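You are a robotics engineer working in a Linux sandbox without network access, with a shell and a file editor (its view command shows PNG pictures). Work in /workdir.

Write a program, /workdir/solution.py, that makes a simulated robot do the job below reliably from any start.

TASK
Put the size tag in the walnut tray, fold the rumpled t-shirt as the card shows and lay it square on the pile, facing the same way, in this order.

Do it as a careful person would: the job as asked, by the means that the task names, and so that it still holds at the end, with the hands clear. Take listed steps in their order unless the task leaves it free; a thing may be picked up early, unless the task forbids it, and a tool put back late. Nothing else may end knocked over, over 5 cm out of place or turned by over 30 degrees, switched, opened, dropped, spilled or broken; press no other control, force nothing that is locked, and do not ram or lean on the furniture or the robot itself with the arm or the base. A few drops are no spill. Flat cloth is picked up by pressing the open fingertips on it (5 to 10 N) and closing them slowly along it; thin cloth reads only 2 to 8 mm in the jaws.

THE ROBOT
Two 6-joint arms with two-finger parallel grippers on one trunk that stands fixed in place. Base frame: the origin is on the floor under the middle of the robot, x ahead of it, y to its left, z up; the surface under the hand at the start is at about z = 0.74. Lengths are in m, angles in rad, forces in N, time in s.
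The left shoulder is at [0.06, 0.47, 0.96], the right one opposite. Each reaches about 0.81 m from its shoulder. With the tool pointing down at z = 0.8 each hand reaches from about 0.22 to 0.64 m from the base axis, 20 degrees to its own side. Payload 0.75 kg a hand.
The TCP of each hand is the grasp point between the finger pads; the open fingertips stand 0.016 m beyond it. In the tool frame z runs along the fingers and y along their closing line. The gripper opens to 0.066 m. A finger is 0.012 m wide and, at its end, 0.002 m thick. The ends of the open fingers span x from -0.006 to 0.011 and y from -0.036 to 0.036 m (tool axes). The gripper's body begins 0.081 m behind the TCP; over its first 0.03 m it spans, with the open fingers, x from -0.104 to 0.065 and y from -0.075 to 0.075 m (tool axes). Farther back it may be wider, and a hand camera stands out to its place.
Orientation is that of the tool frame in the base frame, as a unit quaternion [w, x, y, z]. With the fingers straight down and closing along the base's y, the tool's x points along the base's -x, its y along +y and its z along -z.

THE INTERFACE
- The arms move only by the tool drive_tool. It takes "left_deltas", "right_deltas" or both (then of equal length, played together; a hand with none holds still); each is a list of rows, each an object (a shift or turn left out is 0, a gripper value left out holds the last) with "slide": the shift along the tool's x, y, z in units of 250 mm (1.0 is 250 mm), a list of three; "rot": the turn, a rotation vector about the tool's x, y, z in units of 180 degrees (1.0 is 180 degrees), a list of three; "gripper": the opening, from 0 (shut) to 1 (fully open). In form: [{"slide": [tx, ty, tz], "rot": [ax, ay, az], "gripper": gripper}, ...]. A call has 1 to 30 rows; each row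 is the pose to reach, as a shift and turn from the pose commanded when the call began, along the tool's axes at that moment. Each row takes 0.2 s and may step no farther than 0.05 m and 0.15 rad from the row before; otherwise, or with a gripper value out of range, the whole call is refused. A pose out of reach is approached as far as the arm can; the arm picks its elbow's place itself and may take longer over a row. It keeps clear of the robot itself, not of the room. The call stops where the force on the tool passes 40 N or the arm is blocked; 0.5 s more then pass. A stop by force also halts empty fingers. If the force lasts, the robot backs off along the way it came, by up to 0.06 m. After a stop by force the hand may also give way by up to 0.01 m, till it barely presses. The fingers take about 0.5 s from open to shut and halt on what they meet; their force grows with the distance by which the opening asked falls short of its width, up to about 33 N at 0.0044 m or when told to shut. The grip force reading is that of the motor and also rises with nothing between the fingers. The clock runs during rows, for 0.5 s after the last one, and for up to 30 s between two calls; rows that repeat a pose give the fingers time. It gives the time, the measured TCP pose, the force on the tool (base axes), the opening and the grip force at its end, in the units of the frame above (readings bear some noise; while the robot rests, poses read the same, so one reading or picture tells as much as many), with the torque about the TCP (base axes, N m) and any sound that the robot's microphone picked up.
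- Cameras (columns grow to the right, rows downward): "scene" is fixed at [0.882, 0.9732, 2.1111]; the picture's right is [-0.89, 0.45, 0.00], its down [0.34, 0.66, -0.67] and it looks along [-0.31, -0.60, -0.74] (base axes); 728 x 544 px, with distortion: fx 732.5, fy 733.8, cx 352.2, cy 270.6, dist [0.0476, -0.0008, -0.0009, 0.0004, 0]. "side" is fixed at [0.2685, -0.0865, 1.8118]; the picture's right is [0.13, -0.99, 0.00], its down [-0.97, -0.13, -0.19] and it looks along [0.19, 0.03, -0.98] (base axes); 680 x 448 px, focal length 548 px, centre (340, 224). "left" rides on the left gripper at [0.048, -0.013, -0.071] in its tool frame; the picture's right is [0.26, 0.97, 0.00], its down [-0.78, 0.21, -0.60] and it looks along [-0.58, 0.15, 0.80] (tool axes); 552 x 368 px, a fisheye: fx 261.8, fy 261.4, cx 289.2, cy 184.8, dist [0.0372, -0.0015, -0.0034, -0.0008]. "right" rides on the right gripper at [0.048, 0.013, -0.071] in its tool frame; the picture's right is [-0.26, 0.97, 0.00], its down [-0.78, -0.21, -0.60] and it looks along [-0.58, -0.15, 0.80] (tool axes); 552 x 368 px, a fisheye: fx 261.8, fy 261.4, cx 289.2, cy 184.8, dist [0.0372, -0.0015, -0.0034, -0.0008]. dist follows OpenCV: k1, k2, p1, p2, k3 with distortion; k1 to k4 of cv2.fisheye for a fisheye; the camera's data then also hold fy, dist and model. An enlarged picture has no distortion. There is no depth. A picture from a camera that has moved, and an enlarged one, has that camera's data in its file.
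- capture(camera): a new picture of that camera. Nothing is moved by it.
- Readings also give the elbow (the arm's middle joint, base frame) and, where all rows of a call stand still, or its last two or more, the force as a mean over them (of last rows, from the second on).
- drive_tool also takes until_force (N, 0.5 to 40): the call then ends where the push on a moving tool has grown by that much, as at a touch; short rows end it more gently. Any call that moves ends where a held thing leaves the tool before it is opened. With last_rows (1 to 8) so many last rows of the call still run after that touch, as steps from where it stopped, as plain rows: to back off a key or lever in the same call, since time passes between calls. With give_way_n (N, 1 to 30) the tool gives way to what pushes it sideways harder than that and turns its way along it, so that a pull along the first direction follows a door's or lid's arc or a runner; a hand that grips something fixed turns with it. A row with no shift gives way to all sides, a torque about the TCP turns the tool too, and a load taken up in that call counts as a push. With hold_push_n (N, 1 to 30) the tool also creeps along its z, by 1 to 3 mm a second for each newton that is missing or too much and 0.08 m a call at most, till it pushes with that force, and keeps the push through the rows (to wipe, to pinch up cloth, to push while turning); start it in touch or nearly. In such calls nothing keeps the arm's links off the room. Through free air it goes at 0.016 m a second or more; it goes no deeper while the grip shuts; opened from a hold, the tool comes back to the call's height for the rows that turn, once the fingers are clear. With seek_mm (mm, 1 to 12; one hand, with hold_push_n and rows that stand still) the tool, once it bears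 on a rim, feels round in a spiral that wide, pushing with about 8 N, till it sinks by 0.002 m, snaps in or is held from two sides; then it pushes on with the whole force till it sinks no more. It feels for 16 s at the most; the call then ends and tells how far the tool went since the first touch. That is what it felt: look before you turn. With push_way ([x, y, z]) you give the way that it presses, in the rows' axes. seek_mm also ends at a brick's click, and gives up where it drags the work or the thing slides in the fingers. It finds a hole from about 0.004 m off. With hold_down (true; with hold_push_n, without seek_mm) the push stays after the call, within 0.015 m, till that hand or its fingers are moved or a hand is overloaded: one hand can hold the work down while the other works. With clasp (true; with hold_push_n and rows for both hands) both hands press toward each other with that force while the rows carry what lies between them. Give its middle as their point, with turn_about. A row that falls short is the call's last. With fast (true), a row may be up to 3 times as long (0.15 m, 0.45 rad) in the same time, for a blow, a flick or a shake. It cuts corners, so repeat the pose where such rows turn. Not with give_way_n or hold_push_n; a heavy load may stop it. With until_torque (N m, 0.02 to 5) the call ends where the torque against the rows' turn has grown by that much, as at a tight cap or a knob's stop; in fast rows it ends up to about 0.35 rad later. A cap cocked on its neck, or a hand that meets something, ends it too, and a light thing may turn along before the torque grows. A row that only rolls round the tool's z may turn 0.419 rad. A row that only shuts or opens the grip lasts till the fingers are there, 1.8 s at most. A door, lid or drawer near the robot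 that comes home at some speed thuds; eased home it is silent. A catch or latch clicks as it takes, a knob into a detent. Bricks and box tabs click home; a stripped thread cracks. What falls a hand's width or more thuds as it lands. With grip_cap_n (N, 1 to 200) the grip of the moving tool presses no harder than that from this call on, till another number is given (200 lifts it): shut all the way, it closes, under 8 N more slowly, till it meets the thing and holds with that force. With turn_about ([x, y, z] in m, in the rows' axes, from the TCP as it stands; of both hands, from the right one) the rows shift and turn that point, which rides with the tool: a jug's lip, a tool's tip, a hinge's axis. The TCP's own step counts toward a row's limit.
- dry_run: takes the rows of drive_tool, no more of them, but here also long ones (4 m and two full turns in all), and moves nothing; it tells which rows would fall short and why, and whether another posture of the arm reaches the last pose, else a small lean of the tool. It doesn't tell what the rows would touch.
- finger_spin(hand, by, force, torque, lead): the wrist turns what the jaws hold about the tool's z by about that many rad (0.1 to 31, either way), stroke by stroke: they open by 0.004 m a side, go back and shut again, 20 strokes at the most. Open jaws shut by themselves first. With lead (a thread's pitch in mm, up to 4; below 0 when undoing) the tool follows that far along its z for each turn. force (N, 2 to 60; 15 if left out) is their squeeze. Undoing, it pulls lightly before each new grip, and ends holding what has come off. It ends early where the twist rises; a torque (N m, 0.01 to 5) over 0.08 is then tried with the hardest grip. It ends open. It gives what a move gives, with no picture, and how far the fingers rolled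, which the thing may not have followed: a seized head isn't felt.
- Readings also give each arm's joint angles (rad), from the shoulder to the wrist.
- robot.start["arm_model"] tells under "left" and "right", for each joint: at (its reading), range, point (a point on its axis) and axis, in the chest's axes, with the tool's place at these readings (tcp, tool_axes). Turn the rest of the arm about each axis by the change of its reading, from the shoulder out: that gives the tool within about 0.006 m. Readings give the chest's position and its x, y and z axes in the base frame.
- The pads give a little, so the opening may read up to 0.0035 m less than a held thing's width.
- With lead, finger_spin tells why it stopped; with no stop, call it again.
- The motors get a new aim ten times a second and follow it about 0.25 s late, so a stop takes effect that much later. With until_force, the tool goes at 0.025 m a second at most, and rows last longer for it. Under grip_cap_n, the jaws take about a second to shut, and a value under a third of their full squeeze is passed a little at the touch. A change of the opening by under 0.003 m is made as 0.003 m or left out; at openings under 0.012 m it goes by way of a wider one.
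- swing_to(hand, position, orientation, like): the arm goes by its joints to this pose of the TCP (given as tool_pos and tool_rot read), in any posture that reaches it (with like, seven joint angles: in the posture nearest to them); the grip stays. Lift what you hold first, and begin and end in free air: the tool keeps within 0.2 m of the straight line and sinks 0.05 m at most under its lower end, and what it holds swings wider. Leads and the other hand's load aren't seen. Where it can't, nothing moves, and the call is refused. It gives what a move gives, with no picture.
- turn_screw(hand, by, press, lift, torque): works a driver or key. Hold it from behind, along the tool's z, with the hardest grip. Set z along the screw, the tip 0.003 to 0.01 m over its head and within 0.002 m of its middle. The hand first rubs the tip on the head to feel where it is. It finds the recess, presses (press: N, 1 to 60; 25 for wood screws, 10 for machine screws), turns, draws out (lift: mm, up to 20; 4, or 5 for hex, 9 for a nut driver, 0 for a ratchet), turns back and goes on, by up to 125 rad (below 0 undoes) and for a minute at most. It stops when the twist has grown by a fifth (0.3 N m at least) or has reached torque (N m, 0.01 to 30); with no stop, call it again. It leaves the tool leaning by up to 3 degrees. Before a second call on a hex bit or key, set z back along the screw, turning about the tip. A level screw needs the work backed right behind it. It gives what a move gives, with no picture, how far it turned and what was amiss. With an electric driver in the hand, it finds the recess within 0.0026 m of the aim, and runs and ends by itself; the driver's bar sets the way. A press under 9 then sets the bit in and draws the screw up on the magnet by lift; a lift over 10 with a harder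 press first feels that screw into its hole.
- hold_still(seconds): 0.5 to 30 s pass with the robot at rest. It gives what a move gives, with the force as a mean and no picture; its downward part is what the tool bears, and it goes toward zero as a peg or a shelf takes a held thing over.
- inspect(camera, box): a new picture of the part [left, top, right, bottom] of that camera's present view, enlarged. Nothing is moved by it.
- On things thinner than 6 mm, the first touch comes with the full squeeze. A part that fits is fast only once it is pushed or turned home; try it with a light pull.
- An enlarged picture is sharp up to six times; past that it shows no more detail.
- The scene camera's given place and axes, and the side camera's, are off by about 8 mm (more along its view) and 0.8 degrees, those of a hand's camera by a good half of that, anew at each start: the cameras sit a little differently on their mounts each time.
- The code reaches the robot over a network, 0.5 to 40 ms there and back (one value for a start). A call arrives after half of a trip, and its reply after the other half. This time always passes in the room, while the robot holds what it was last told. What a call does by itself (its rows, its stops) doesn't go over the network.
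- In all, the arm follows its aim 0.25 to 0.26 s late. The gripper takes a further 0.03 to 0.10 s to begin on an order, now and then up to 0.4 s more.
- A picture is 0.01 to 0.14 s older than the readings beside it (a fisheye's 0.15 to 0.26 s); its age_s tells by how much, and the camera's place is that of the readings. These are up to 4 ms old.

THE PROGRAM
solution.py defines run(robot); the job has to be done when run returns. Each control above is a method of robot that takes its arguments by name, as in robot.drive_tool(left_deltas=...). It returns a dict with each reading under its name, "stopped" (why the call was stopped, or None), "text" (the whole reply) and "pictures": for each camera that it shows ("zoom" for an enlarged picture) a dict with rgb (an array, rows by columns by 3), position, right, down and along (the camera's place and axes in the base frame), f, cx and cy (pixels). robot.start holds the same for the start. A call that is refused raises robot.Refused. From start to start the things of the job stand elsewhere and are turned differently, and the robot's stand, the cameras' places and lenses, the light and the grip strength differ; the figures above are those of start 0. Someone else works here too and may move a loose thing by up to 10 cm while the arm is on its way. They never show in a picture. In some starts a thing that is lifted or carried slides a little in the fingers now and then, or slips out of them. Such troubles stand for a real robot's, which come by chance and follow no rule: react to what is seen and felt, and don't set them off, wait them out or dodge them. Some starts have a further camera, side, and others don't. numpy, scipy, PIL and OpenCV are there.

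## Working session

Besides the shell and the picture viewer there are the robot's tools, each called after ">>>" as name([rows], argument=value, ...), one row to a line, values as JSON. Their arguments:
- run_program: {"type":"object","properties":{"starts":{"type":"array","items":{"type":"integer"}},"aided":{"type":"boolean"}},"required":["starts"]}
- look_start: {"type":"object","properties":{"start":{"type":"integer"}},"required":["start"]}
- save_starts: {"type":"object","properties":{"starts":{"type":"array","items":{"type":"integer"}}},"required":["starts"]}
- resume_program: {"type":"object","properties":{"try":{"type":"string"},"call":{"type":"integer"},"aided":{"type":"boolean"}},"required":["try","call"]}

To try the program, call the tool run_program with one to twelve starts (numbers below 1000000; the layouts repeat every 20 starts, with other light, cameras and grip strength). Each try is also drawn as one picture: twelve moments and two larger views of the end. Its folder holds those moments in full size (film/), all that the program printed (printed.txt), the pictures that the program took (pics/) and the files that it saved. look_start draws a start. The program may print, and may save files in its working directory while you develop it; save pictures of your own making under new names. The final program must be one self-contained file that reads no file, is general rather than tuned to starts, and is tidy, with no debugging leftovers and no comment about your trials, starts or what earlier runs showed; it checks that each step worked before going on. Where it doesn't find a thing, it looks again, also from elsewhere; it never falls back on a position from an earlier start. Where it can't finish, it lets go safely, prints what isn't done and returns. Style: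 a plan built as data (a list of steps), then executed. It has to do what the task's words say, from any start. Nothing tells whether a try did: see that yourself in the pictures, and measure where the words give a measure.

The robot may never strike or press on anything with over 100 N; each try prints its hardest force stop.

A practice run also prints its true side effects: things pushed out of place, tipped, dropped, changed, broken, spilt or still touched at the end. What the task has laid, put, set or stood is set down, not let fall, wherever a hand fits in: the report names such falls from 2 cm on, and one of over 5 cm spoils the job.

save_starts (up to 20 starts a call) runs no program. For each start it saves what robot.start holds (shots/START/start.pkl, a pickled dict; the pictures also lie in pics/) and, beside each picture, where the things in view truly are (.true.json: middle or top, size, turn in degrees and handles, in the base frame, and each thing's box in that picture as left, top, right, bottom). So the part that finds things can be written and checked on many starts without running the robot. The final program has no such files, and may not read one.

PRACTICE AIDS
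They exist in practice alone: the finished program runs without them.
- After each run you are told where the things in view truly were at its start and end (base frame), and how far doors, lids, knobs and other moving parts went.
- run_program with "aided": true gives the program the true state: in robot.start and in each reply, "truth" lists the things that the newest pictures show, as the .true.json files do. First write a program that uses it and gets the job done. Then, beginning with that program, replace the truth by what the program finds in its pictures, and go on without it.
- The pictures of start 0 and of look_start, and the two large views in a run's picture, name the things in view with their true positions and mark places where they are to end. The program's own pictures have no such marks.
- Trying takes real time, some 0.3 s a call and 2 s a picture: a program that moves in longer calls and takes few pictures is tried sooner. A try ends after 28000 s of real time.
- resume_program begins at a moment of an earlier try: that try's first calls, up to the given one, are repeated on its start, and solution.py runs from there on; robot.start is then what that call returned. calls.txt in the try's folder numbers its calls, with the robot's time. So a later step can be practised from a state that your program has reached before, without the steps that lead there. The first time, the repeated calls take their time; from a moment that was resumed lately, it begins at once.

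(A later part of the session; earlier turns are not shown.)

>>> run_program(starts=[13,33,53,11,31,8,28,9,29,7,27,48], aided=true)

```text
start 13: the program ran to its end; ended at 202 s after 126 calls; force stops 0; side effects: none; picture: runs/021_start13/film.png
truly, at the start (base frame, m): size tag middle [0.394, -0.37, 0.791], turned -67.0 degrees; walnut tray top [0.341, 0.335, 0.745], turned -58.0 degrees; rumpled green t-shirt middle [0.482, 0.085, 0.773], its own corners (two of the hem, then the upper outer ends) [[0.461, -0.008, 0.742], [0.379, 0.149, 0.745], [0.454, 0.147, 0.741], [0.493, 0.066, 0.741]], the middle of its top edge [0.476, 0.152, 0.742], 18% lying open; folded green t-shirt middle [0.419, -0.367, 0.771], turned -72.0 degrees; walnut tray middle [0.341, 0.335, 0.751], turned -58.0 degrees; folded green t-shirt middle [0.428, -0.357, 0.75], turned -74.0 degrees
truly, at the end (base frame, m): size tag middle [0.394, -0.37, 0.791], turned -67.0 degrees; walnut tray top [0.337, 0.341, 0.745], turned -62.0 degrees; rumpled green t-shirt middle [0.381, -0.033, 0.754], its own corners (two of the hem, then the upper outer ends) [[0.46, -0.014, 0.75], [0.409, -0.015, 0.741], [0.372, -0.071, 0.741], [0.436, -0.059, 0.755]], the middle of its top edge [0.503, -0.004, 0.742], 33% lying open; folded green t-shirt middle [0.419, -0.367, 0.771], turned -72.0 degrees; folded green t-shirt middle [0.428, -0.357, 0.75], turned -74.0 degrees; walnut tray middle [0.337, 0.341, 0.751], turned -62.0 degrees

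start 33: the program ran to its end; ended at 99 s after 64 calls; force stops 0; side effects: shirt is still touched; picture: runs/021_start33/film.png
truly, at the start (base frame, m): size tag middle [0.394, -0.37, 0.791], turned -67.0 degrees; walnut tray top [0.341, 0.335, 0.745], turned -58.0 degrees; rumpled green t-shirt middle [0.482, 0.085, 0.773], its own corners (two of the hem, then the upper outer ends) [[0.461, -0.008, 0.742], [0.379, 0.149, 0.745], [0.454, 0.147, 0.741], [0.493, 0.066, 0.741]], the middle of its top edge [0.476, 0.152, 0.742], 18% lying open; walnut tray middle [0.341, 0.335, 0.751], turned -58.0 degrees; folded green t-shirt middle [0.419, -0.367, 0.771], turned -72.0 degrees; folded green t-shirt middle [0.428, -0.357, 0.75], turned -74.0 degrees
truly, at the end (base frame, m): size tag middle [0.394, -0.37, 0.791], turned -67.0 degrees; walnut tray top [0.341, 0.335, 0.745], turned -58.0 degrees; rumpled green t-shirt middle [0.367, 0.092, 0.752], its own corners (two of the hem, then the upper outer ends) [[0.505, 0.02, 0.741], [0.275, 0.08, 0.749], [0.215, 0.108, 0.741], [0.538, 0.017, 0.752]], the middle of its top edge [0.375, -0.01, 0.746], 42% lying open; walnut tray middle [0.341, 0.335, 0.751], turned -58.0 degrees; folding card middle [0.844, 0.036, 0.873], turned -84.0 degrees
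CRASH

start 53: the program ran to its end; ended at 215 s after 132 calls; force stops 0; side effects: none; picture: runs/021_start53/film.png
truly, at the start (base frame, m): size tag middle [0.394, -0.37, 0.791], turned -67.0 degrees; walnut tray top [0.34, 0.335, 0.745], turned -58.0 degrees; rumpled green t-shirt middle [0.482, 0.085, 0.773], its own corners (two of the hem, then the upper outer ends) [[0.461, -0.007, 0.742], [0.379, 0.149, 0.745], [0.454, 0.147, 0.741], [0.493, 0.066, 0.741]], the middle of its top edge [0.476, 0.152, 0.742], 18% lying open; walnut tray middle [0.34, 0.335, 0.751], turned -58.0 degrees; folded green t-shirt middle [0.419, -0.367, 0.771], turned -72.0 degrees; folded green t-shirt middle [0.428, -0.356, 0.75], turned -74.0 degrees
truly, at the end (base frame, m): size tag middle [0.394, -0.37, 0.791], turned -67.0 degrees; walnut tray top [0.335, 0.341, 0.745], turned -63.0 degrees; rumpled green t-shirt middle [0.378, -0.014, 0.751], its own corners (two of the hem, then the upper outer ends) [[0.473, 0.006, 0.742], [0.466, -0.069, 0.742], [0.377, -0.002, 0.741], [0.427, -0.048, 0.748]], the middle of its top edge [0.492, -0.003, 0.742], 30% lying open; folded green t-shirt middle [0.419, -0.367, 0.771], turned -72.0 degrees; folded green t-shirt middle [0.428, -0.356, 0.75], turned -74.0 degrees; walnut tray middle [0.335, 0.341, 0.751], turned -63.0 degrees

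start 11: the program ran to its end; ended at 209 s after 126 calls; force stops 0; side effects: none; picture: runs/021_start11/film.png
truly, at the start (base frame, m): size tag middle [0.372, -0.328, 0.791], turned -113.0 degrees; walnut tray top [0.424, 0.411, 0.745], turned -88.0 degrees; rumpled green t-shirt middle [0.397, 0.12, 0.773], its own corners (two of the hem, then the upper outer ends) [[0.319, 0.065, 0.742], [0.363, 0.236, 0.745], [0.417, 0.185, 0.741], [0.392, 0.099, 0.741]], the middle of its top edge [0.436, 0.174, 0.742], 18% lying open; walnut tray middle [0.424, 0.411, 0.751], turned -88.0 degrees; folded green t-shirt middle [0.391, -0.344, 0.771], turned -117.0 degrees; folded green t-shirt middle [0.4, -0.34, 0.75], turned -120.0 degrees
truly, at the end (base frame, m): size tag middle [0.372, -0.328, 0.791], turned -113.0 degrees; walnut tray top [0.424, 0.411, 0.745], turned -88.0 degrees; rumpled green t-shirt middle [0.385, 0.014, 0.753], its own corners (two of the hem, then the upper outer ends) [[0.478, 0.046, 0.742], [0.443, 0.03, 0.741], [0.387, -0.004, 0.741], [0.427, -0.02, 0.748]], the middle of its top edge [0.504, 0.027, 0.749], 33% lying open; folded green t-shirt middle [0.391, -0.344, 0.771], turned -117.0 degrees; folded green t-shirt middle [0.4, -0.34, 0.75], turned -120.0 degrees; folding card middle [0.771, 0.012, 0.873], turned -100.0 degrees; walnut tray middle [0.424, 0.411, 0.751], turned -88.0 degrees

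start 31: the program ran to its end; ended at 194 s after 125 calls; force stops 0; side effects: none; picture: runs/021_start31/film.png
truly, at the start (base frame, m): size tag middle [0.372, -0.328, 0.791], turned -113.0 degrees; walnut tray top [0.424, 0.411, 0.745], turned -88.0 degrees; rumpled green t-shirt middle [0.397, 0.12, 0.773], its own corners (two of the hem, then the upper outer ends) [[0.319, 0.065, 0.742], [0.363, 0.236, 0.745], [0.417, 0.185, 0.741], [0.392, 0.099, 0.741]], the middle of its top edge [0.436, 0.174, 0.742], 18% lying open; folded green t-shirt middle [0.391, -0.344, 0.771], turned -117.0 degrees; folded green t-shirt middle [0.4, -0.34, 0.75], turned -120.0 degrees; walnut tray middle [0.424, 0.411, 0.751], turned -88.0 degrees
truly, at the end (base frame, m): size tag middle [0.372, -0.328, 0.791], turned -113.0 degrees; walnut tray top [0.424, 0.411, 0.745], turned -88.0 degrees; rumpled green t-shirt middle [0.372, 0.01, 0.756], its own corners (two of the hem, then the upper outer ends) [[0.484, 0.046, 0.742], [0.439, 0.02, 0.742], [0.337, -0.017, 0.741], [0.402, -0.031, 0.75]], the middle of its top edge [0.48, 0.012, 0.769], 30% lying open; folded green t-shirt middle [0.391, -0.344, 0.771], turned -117.0 degrees; folded green t-shirt middle [0.4, -0.34, 0.75], turned -120.0 degrees; folding card middle [0.772, 0.013, 0.873], turned -100.0 degrees; walnut tray middle [0.424, 0.411, 0.751], turned -88.0 degrees

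start 8: the program ran to its end; ended at 118 s after 63 calls; force stops 0; side effects: shirt is still touched; picture: runs/021_start8/film.png
truly, at the start (base frame, m): size tag middle [0.501, -0.35, 0.791], turned -86.0 degrees; walnut tray top [0.351, 0.353, 0.745], turned -79.0 degrees; rumpled green t-shirt middle [0.443, 0.085, 0.773], its own corners (two of the hem, then the upper outer ends) [[0.364, 0.033, 0.742], [0.412, 0.203, 0.745], [0.465, 0.15, 0.741], [0.437, 0.064, 0.741]], the middle of its top edge [0.484, 0.139, 0.742], 18% lying open; walnut tray middle [0.351, 0.353, 0.751], turned -79.0 degrees; folded green t-shirt middle [0.525, -0.356, 0.771], turned -91.0 degrees; folded green t-shirt middle [0.536, -0.354, 0.75], turned -94.0 degrees; folding card middle [0.743, 0.002, 0.873], turned -81.0 degrees
truly, at the end (base frame, m): size tag middle [0.501, -0.35, 0.791], turned -86.0 degrees; walnut tray top [0.351, 0.353, 0.745], turned -79.0 degrees; rumpled green t-shirt middle [0.416, 0.104, 0.75], its own corners (two of the hem, then the upper outer ends) [[0.513, 0.074, 0.751], [0.362, 0.024, 0.742], [0.24, 0.062, 0.766], [0.574, 0.046, 0.741]], the middle of its top edge [0.38, -0.027, 0.742], 50% lying open; walnut tray middle [0.351, 0.353, 0.751], turned -79.0 degrees; folding card middle [0.743, 0.002, 0.873], turned -81.0 degrees
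CRASH

start 28: the program ran to its end; ended at 184 s after 118 calls; force stops 0; side effects: none; picture: runs/021_start28/film.png
truly, at the start (base frame, m): size tag middle [0.501, -0.35, 0.791], turned -86.0 degrees; walnut tray top [0.351, 0.353, 0.745], turned -79.0 degrees; rumpled green t-shirt middle [0.443, 0.085, 0.773], its own corners (two of the hem, then the upper outer ends) [[0.364, 0.033, 0.742], [0.412, 0.203, 0.745], [0.465, 0.15, 0.741], [0.437, 0.065, 0.741]], the middle of its top edge [0.484, 0.139, 0.742], 18% lying open; walnut tray middle [0.351, 0.353, 0.751], turned -79.0 degrees; folded green t-shirt middle [0.526, -0.356, 0.771], turned -91.0 degrees; folded green t-shirt middle [0.536, -0.354, 0.75], turned -94.0 degrees
truly, at the end (base frame, m): size tag middle [0.501, -0.35, 0.791], turned -86.0 degrees; walnut tray top [0.351, 0.353, 0.745], turned -79.0 degrees; rumpled green t-shirt middle [0.415, 0.003, 0.756], its own corners (two of the hem, then the upper outer ends) [[0.341, 0.031, 0.742], [0.233, 0.071, 0.747], [0.47, -0.137, 0.742], [0.526, 0.03, 0.75]], the middle of its top edge [0.55, 0.076, 0.76], 34% lying open; folded green t-shirt middle [0.526, -0.356, 0.771], turned -91.0 degrees; folded green t-shirt middle [0.536, -0.354, 0.75], turned -94.0 degrees; folding card middle [0.743, 0.003, 0.873], turned -81.0 degrees; walnut tray middle [0.351, 0.353, 0.751], turned -79.0 degrees

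start 9: the program ran to its end; ended at 137 s after 93 calls; force stops 1, the hardest at 40 N; side effects: none; picture: runs/021_start9/film.png
truly, at the start (base frame, m): size tag middle [0.524, -0.396, 0.791], turned -105.0 degrees; walnut tray top [0.559, 0.411, 0.745], turned -56.0 degrees; rumpled green t-shirt middle [0.578, 0.055, 0.773], its own corners (two of the hem, then the upper outer ends) [[0.523, -0.022, 0.742], [0.508, 0.155, 0.745], [0.576, 0.124, 0.741], [0.58, 0.034, 0.741]], the middle of its top edge [0.598, 0.12, 0.742], 18% lying open; folded green t-shirt middle [0.546, -0.409, 0.771], turned -110.0 degrees; folded green t-shirt middle [0.555, -0.406, 0.75], turned -113.0 degrees
truly, at the end (base frame, m): size tag middle [0.524, -0.396, 0.791], turned -105.0 degrees; walnut tray top [0.559, 0.411, 0.745], turned -56.0 degrees; rumpled green t-shirt middle [0.493, 0.136, 0.752], its own corners (two of the hem, then the upper outer ends) [[0.652, 0.089, 0.742], [0.582, 0.254, 0.764], [0.366, 0.195, 0.741], [0.614, 0.025, 0.743]], the middle of its top edge [0.409, 0.001, 0.742], 57% lying open; walnut tray middle [0.559, 0.411, 0.751], turned -56.0 degrees
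CRASH

start 29: the program ran to its end; ended at 169 s after 109 calls; force stops 0; side effects: none; picture: runs/021_start29/film.png
truly, at the start (base frame, m): size tag middle [0.524, -0.396, 0.791], turned -105.0 degrees; walnut tray top [0.559, 0.411, 0.745], turned -56.0 degrees; rumpled green t-shirt middle [0.578, 0.055, 0.773], its own corners (two of the hem, then the upper outer ends) [[0.523, -0.022, 0.742], [0.508, 0.155, 0.745], [0.576, 0.124, 0.741], [0.58, 0.034, 0.741]], the middle of its top edge [0.598, 0.12, 0.742], 18% lying open; walnut tray middle [0.559, 0.411, 0.751], turned -56.0 degrees; folded green t-shirt middle [0.546, -0.409, 0.771], turned -110.0 degrees; folded green t-shirt middle [0.555, -0.406, 0.75], turned -113.0 degrees
truly, at the end (base frame, m): size tag middle [0.524, -0.396, 0.791], turned -105.0 degrees; walnut tray top [0.559, 0.411, 0.745], turned -56.0 degrees; rumpled green t-shirt middle [0.395, -0.015, 0.753], its own corners (two of the hem, then the upper outer ends) [[0.408, -0.031, 0.746], [0.331, 0.031, 0.742], [0.457, 0.027, 0.741], [0.487, -0.043, 0.75]], the middle of its top edge [0.543, 0.0, 0.742], 33% lying open; folded green t-shirt middle [0.546, -0.409, 0.771], turned -110.0 degrees

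start 7: the program ran to its end; ended at 74 s after 46 calls; force stops 0; side effects: shirt is still touched; picture: runs/021_start7/film.png
truly, at the start (base frame, m): size tag middle [0.484, -0.407, 0.791], turned -59.0 degrees; walnut tray top [0.416, 0.365, 0.745], turned -57.0 degrees; rumpled green t-shirt middle [0.49, 0.068, 0.773], its own corners (two of the hem, then the upper outer ends) [[0.425, -0.001, 0.742], [0.433, 0.175, 0.745], [0.496, 0.136, 0.741], [0.489, 0.046, 0.741]], the middle of its top edge [0.518, 0.129, 0.742], 18% lying open; folded green t-shirt middle [0.509, -0.4, 0.771], turned -63.0 degrees; folded green t-shirt middle [0.515, -0.396, 0.75], turned -66.0 degrees; walnut tray middle [0.416, 0.365, 0.751], turned -57.0 degrees
truly, at the end (base frame, m): size tag middle [0.484, -0.407, 0.791], turned -59.0 degrees; walnut tray top [0.416, 0.365, 0.745], turned -57.0 degrees; rumpled green t-shirt middle [0.465, 0.004, 0.747], its own corners (two of the hem, then the upper outer ends) [[0.573, -0.12, 0.746], [0.52, 0.15, 0.76], [0.34, 0.2, 0.75], [0.406, -0.194, 0.741]], the middle of its top edge [0.289, -0.006, 0.742], 71% lying open; walnut tray middle [0.416, 0.365, 0.751], turned -57.0 degrees; folding card middle [0.745, 0.013, 0.873], turned -102.0 degrees
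CRASH

start 27: the program ran to its end; ended at 79 s after 59 calls; force stops 0; side effects: none; picture: runs/021_start27/film.png
truly, at the start (base frame, m): size tag middle [0.484, -0.407, 0.791], turned -59.0 degrees; walnut tray top [0.416, 0.365, 0.745], turned -57.0 degrees; rumpled green t-shirt middle [0.49, 0.068, 0.773], its own corners (two of the hem, then the upper outer ends) [[0.425, -0.001, 0.742], [0.433, 0.175, 0.745], [0.496, 0.136, 0.741], [0.489, 0.046, 0.741]], the middle of its top edge [0.518, 0.129, 0.742], 18% lying open; folded green t-shirt middle [0.509, -0.4, 0.771], turned -63.0 degrees; folded green t-shirt middle [0.515, -0.396, 0.75], turned -66.0 degrees; walnut tray middle [0.416, 0.365, 0.751], turned -57.0 degrees; folding card middle [0.745, 0.013, 0.873], turned -102.0 degrees
truly, at the end (base frame, m): size tag middle [0.484, -0.407, 0.791], turned -59.0 degrees; walnut tray top [0.416, 0.365, 0.745], turned -57.0 degrees; rumpled green t-shirt middle [0.457, 0.099, 0.755], its own corners (two of the hem, then the upper outer ends) [[0.544, -0.016, 0.762], [0.49, 0.244, 0.744], [0.4, 0.187, 0.741], [0.363, -0.071, 0.745]], the middle of its top edge [0.334, 0.136, 0.751], 43% lying open; walnut tray middle [0.416, 0.365, 0.751], turned -57.0 degrees
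CRASH

start 48: the program ran to its end; ended at 140 s after 88 calls; force stops 0; side effects: none; picture: runs/021_start48/film.png
truly, at the start (base frame, m): size tag middle [0.501, -0.35, 0.791], turned -86.0 degrees; walnut tray top [0.351, 0.353, 0.745], turned -79.0 degrees; rumpled green t-shirt middle [0.443, 0.085, 0.773], its own corners (two of the hem, then the upper outer ends) [[0.364, 0.033, 0.742], [0.412, 0.203, 0.745], [0.465, 0.15, 0.741], [0.437, 0.064, 0.741]], the middle of its top edge [0.484, 0.139, 0.742], 18% lying open; walnut tray middle [0.351, 0.353, 0.751], turned -79.0 degrees; folded green t-shirt middle [0.525, -0.356, 0.771], turned -91.0 degrees; folded green t-shirt middle [0.536, -0.354, 0.75], turned -94.0 degrees
truly, at the end (base frame, m): size tag middle [0.501, -0.35, 0.791], turned -86.0 degrees; walnut tray top [0.351, 0.353, 0.745], turned -79.0 degrees; rumpled green t-shirt middle [0.42, 0.177, 0.753], its own corners (two of the hem, then the upper outer ends) [[0.45, 0.25, 0.753], [0.435, 0.294, 0.742], [0.396, 0.104, 0.741], [0.569, 0.132, 0.741]], the middle of its top edge [0.352, 0.025, 0.742], 49% lying open; walnut tray middle [0.351, 0.353, 0.751], turned -79.0 degrees; folding card middle [0.743, 0.002, 0.873], turned -81.0 degrees; folded green t-shirt middle [0.525, -0.356, 0.771], turned -91.0 degrees
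CRASH
```

```bash
cd /workdir; cp solution.py dev/exp021.py; cat solution.py; ls runs | grep 021
```

```text
import sys; sys.path.insert(0,'/workdir/dev')
from devkit import *
def drape(b,middle,line,toward,course,z=TABLE,stretch=0.005,snap=None):
    """line: final heading from the right hand to the left; course: (along toward from middle, up)"""
    start={h:b.aim(h) for h in HANDS}; now=b.pose('left')[:2]-b.pose('right')[:2]; turning=wrap(line-heading(now)); half=np.linalg.norm(now)/2; span=half+stretch
    first=(b.pose('left')[:2]+b.pose('right')[:2])/2; top=(first+middle+course[0][0]*toward)/2; W={}; H=z+course[0][1]+0.015-TABLE
    for h,p in start.items():
        k=SIGN[h]; be=b.arms[h].bearing(middle+k*span*way(line)); yaw=be+np.clip(p[3]+turning-be,-2.3,2.3); W[h]=[raised(p,TABLE+0.07)]
        for part,go,rise in ((0.0,0.2,0.55),(0.25,0.6,0.9),(1,1,1)):
            o=way(heading(now)+part*turning); W[h].append(pose_at(first+go*(top-first)+k*(half+go*stretch)*o,TABLE+rise*H,p[3]+part*(yaw-p[3]),(1-go)*p[4:]))
        W[h]+=[pose_at(middle+o*toward+k*span*way(line),z+up,yaw) for o,up in course]
    for part in ([slice(0,None)] if snap is None else [slice(0,4+snap[1]),slice(4+snap[1],None)]):
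        ok=b.move({h:W[h][part] for h in HANDS},step=0.04); log('draped',ok,[b.opening(h) for h in HANDS],{h:b.pose(h)-W[h][part][-1] for h in HANDS})
        if part.stop: snap[0](middle,0.83)
def natural(L,drag=0.025,low=0.02): return [(-0.95*L-drag,L+0.045),(-0.86*L-drag,L-0.015),(-0.66*L-0.7*drag,0.62*L+0.01),(-0.29*L,0.19*L+0.012),(-0.146*L,low+0.017),(0,low)]
class U(X):
    def release(s,d,wipe,grip=0.35):
        b=s.b
        b.set_grip(HANDS,grip); b.move({h:[shifted(b.aim(h),np.r_[wipe*d,0.003])] for h in HANDS},step=0.02)
        let_go(b,HANDS,grip)
    def far(s,y):
        if not s.card: return 0.69
        f=s.card.world(-0.1,np.array([-1,1])*max(s.card.size[1],0.43)/2)
        return min(0.69,np.interp(y,f[:,1],f[:,0])-0.02)
    def p1(s):
        g,m=s.cloth(s.V,foot=True); tips=find_tips(g,m)
        l,r=max(((l,r) for l in tips for r in tips if l[0][1]-r[0][1]>0.08),key=lambda p:p[0][0][1]-p[1][0][1]-1.5*(p[0][0][0]+p[1][0][0])-0.05*(p[0][2]+p[1][2]))
        pinch(s.b,{h:(t[0]+0.012*way(t[1]),t[1]) for h,t in zip(HANDS,(l,r))},grip=0.55,over=0.88)
        x=min(max(0.655,s.edge+0.4),s.far(s.y0+0.155),s.far(s.y0-0.155)); log('hem at',x)
        lay(s.b,vec(x,s.y0),np.pi,0.39,span=0.155,bounds=(0.245,0.7)); let_go(s.b,HANDS)
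    def ends(s,F,w):
        L=F.local(s.g.xy[s.m]); u=L[np.abs(L[:,1]-w)<0.004,0]; return u.min(),u.max()
    def flatten(s,f,xn,Y0):
        b=s.b; oc,n,_=s.marks(); a=heading(n-oc[1])-0.361; F=Box(n,a,(1,1)); log('|nA|',np.linalg.norm(n-oc[1]),np.degrees(a))
        for ff,hem,top in sorted(((ff,h,t) for ff in (f,f-0.015,f-0.03) for h in (0.022,0.035,0.05,0.065) for t in (0.016,0.03,0.05)),key=lambda q:q[1]+q[2]-q[0]):
            lo,hi=s.ends(F,-ff); p,c=F.world(lo+hem,-ff),F.world(hi-top,-ff)
            if c[0]>s.edge+0.012 and pinch_poses(b,{'left':(p,a),'right':(c,a)},TABLE,0.5,1.57): break
        log('flatten',ff,hem,top,p,c); pinch(b,{'left':(p,a),'right':(c,a)},grip=0.5,turning=1.57); D=np.linalg.norm(p-c); lim=min(s.far(0),0.66)-xn
        drape(b,vec(xn,Y0-0.4+0.016+top+D/2),np.pi/2,vec(-1,0),[(max(o,-lim),u) for o,u in natural(0.21+ff,0.03)],stretch=0.007); s.release(vec(-1,0),0.03)
    def near_frame(s,lo=25,hi=80):
        o=s.o; ys=np.linspace(np.percentile(o[:,1],lo),np.percentile(o[:,1],hi),25); xs=[o[np.abs(o[:,1]-y)<0.004,0].min() for y in ys]; m,c=np.polyfit(ys,xs,1); y=ys.mean()
        return Box((m*y+c,y),heading((-m,-1)),(1,1))
    def mid(s,Lm,w,yend):
        b=s.b; E=s.near_frame(); n=s.marks()[1]; F=Box(n,E.angle,(1,1)); wn=max(-w,F.local(E.middle)[1]+0.02); u=0.01-Lm; log('mid',np.degrees(F.angle),wn)
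        pinch(b,{'left':(F.world(u,w),F.angle+np.pi/2),'right':(F.world(u,wn),F.angle+np.pi/2)},grip=0.5)
        drape(b,vec(max(0.285,s.edge+0.03)+(w-wn)/2,yend),0,vec(0,1),natural(0.21,0.02),stretch=0.005); s.release(vec(0,1),0.025)
    def half_frame(s):
        o=s.o; n=s.marks()[1]; xs=n[0]+np.linspace(-0.08,0.08,25); ys=[o[np.abs(o[:,0]-x)<0.004,1].max() for x in xs]; m,c=np.polyfit(xs,ys,1)
        F=Box(n,heading((m,-1)),(1,1)); log('half',np.degrees(F.angle),'length',[np.round(s.ends(F,w),3) for w in (-0.08,-0.054,0,0.054,0.08)]); return F
    def line(s,F,w,top,low,grip,turning=0,collar='right'):
        lo,hi=s.ends(F,w-np.sign(w)*0.004); c,p=F.world(hi-top,w),F.world(lo+low,w); log('line',c,p)
        pinch(s.b,{collar:(c,F.angle),'left':(p,F.angle)},grip=grip,turning=turning); return np.linalg.norm(c-p)
    def side(s,xn,P):
        F=s.half_frame(); D=s.line(F,-0.095,P['top'],0.018,P['g']); lim=min(s.far(0.1),0.64)-xn
        drape(s.b,vec(xn,0.06+D/2),np.pi/2,vec(-1,0),[(max(o,-lim),u) for o,u in natural(0.3,0.03,0.024)],stretch=P['t']); s.release(vec(-1,0),0.025,0.4)
    def zlay(s,c,P):
        W=0.18; d=P['drag']; o=P['over']; h=P['h']
        course=[(0.13+d,0.36),(0.115+d,0.31),(0.055+d,0.255),(0.03,0.225),(-o,h),(0.02,h-0.005),(0.085,0.125),(0.135,0.068),(W,0.026)]
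        drape(s.b,vec(*c),np.pi,vec(0,1),[(a-W/2,u) for a,u in course],stretch=P['t'],snap=(s.zoom,5)); s.release(vec(0,1),0.025,0.4)
    def box(s):
        B=Box(s.g.xy[s.m].mean(0),0,(0.21,0.19)).fitted(s.o); L=B.local(s.o); log('box',B.middle,np.degrees(B.angle),B.size,np.ptp(L,axis=0),'neck',B.local(s.marks()[1])); return B
    def zoom(s,c,z=0.76):
        p=s.r.start['pictures'].get('scene')
        if p:
            d=np.r_[c,z]-p['position']; u=p['f']*(d@p['right'])/(d@p['along'])+p['cx']; v=p['f']*(d@p['down'])/(d@p['along'])+p['cy']
            s.r.inspect(camera='scene',box=[int(u-96),int(v-72),int(u+96),int(v+72)])
@guarded
def run(r):
    K=startno(); x=U(r); x.survey(); x.y0={11:0.04,2:0.07,7:0.02,8:-0.01}.get(K%20,0.0); Y0=0.235
    base=dict(f=0.13,Lm=0.212,w=0.11,top=0.018,g=0.55,t=0.004,drag=0.02,over=0.01,h=0.185,side=1)
    P=dict(base,**{13:{},33:dict(side=0),53:dict(w=0.13,g=0.7),11:dict(over=0.03),31:dict(f=0.115,Lm=0.205),8:dict(drag=0.04),28:dict(side=0,g=0.7,over=0.0),9:dict(h=0.17),29:dict(side=0,top=0.025,w=0.13),7:dict(g=0.4,t=0.007),27:dict(h=0.2,over=0.02),48:dict(Lm=0.22,top=0.012)}[K]); log(P)
    xn=max(0.285,x.edge+0.035); c=(max(0.39,x.edge+0.135),-0.04+0.04*(K%20==11))
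    x.p1(); x.look('pass1'); x.y0=0.035; x.flatten(P['f'],xn,Y0); x.look('flat'); x.mid(P['Lm'],P['w'],0.17); x.look('half')
    if P['side']: x.side(xn,P); x.y0=0.08; x.look('side')
    x.line(x.half_frame(),0.095,P['top'],0.018,P['g'],1.57); x.zlay(c,P); x.y0=-0.03; x.look('z1',z=0.752); x.zoom(c); B=x.box()
    x.line(B,B.size[1]/2-0.012,P['top'],0.018,0.6); x.zlay(c,dict(base,over=0.02 if P['over']<0.02 else 0.0)); x.look('z2',z=0.752); x.zoom(c); x.box()
021_start11
021_start13
021_start27
021_start28
021_start29
021_start31
021_start33
021_start48
021_start53
021_start7
021_start8
021_start9
```

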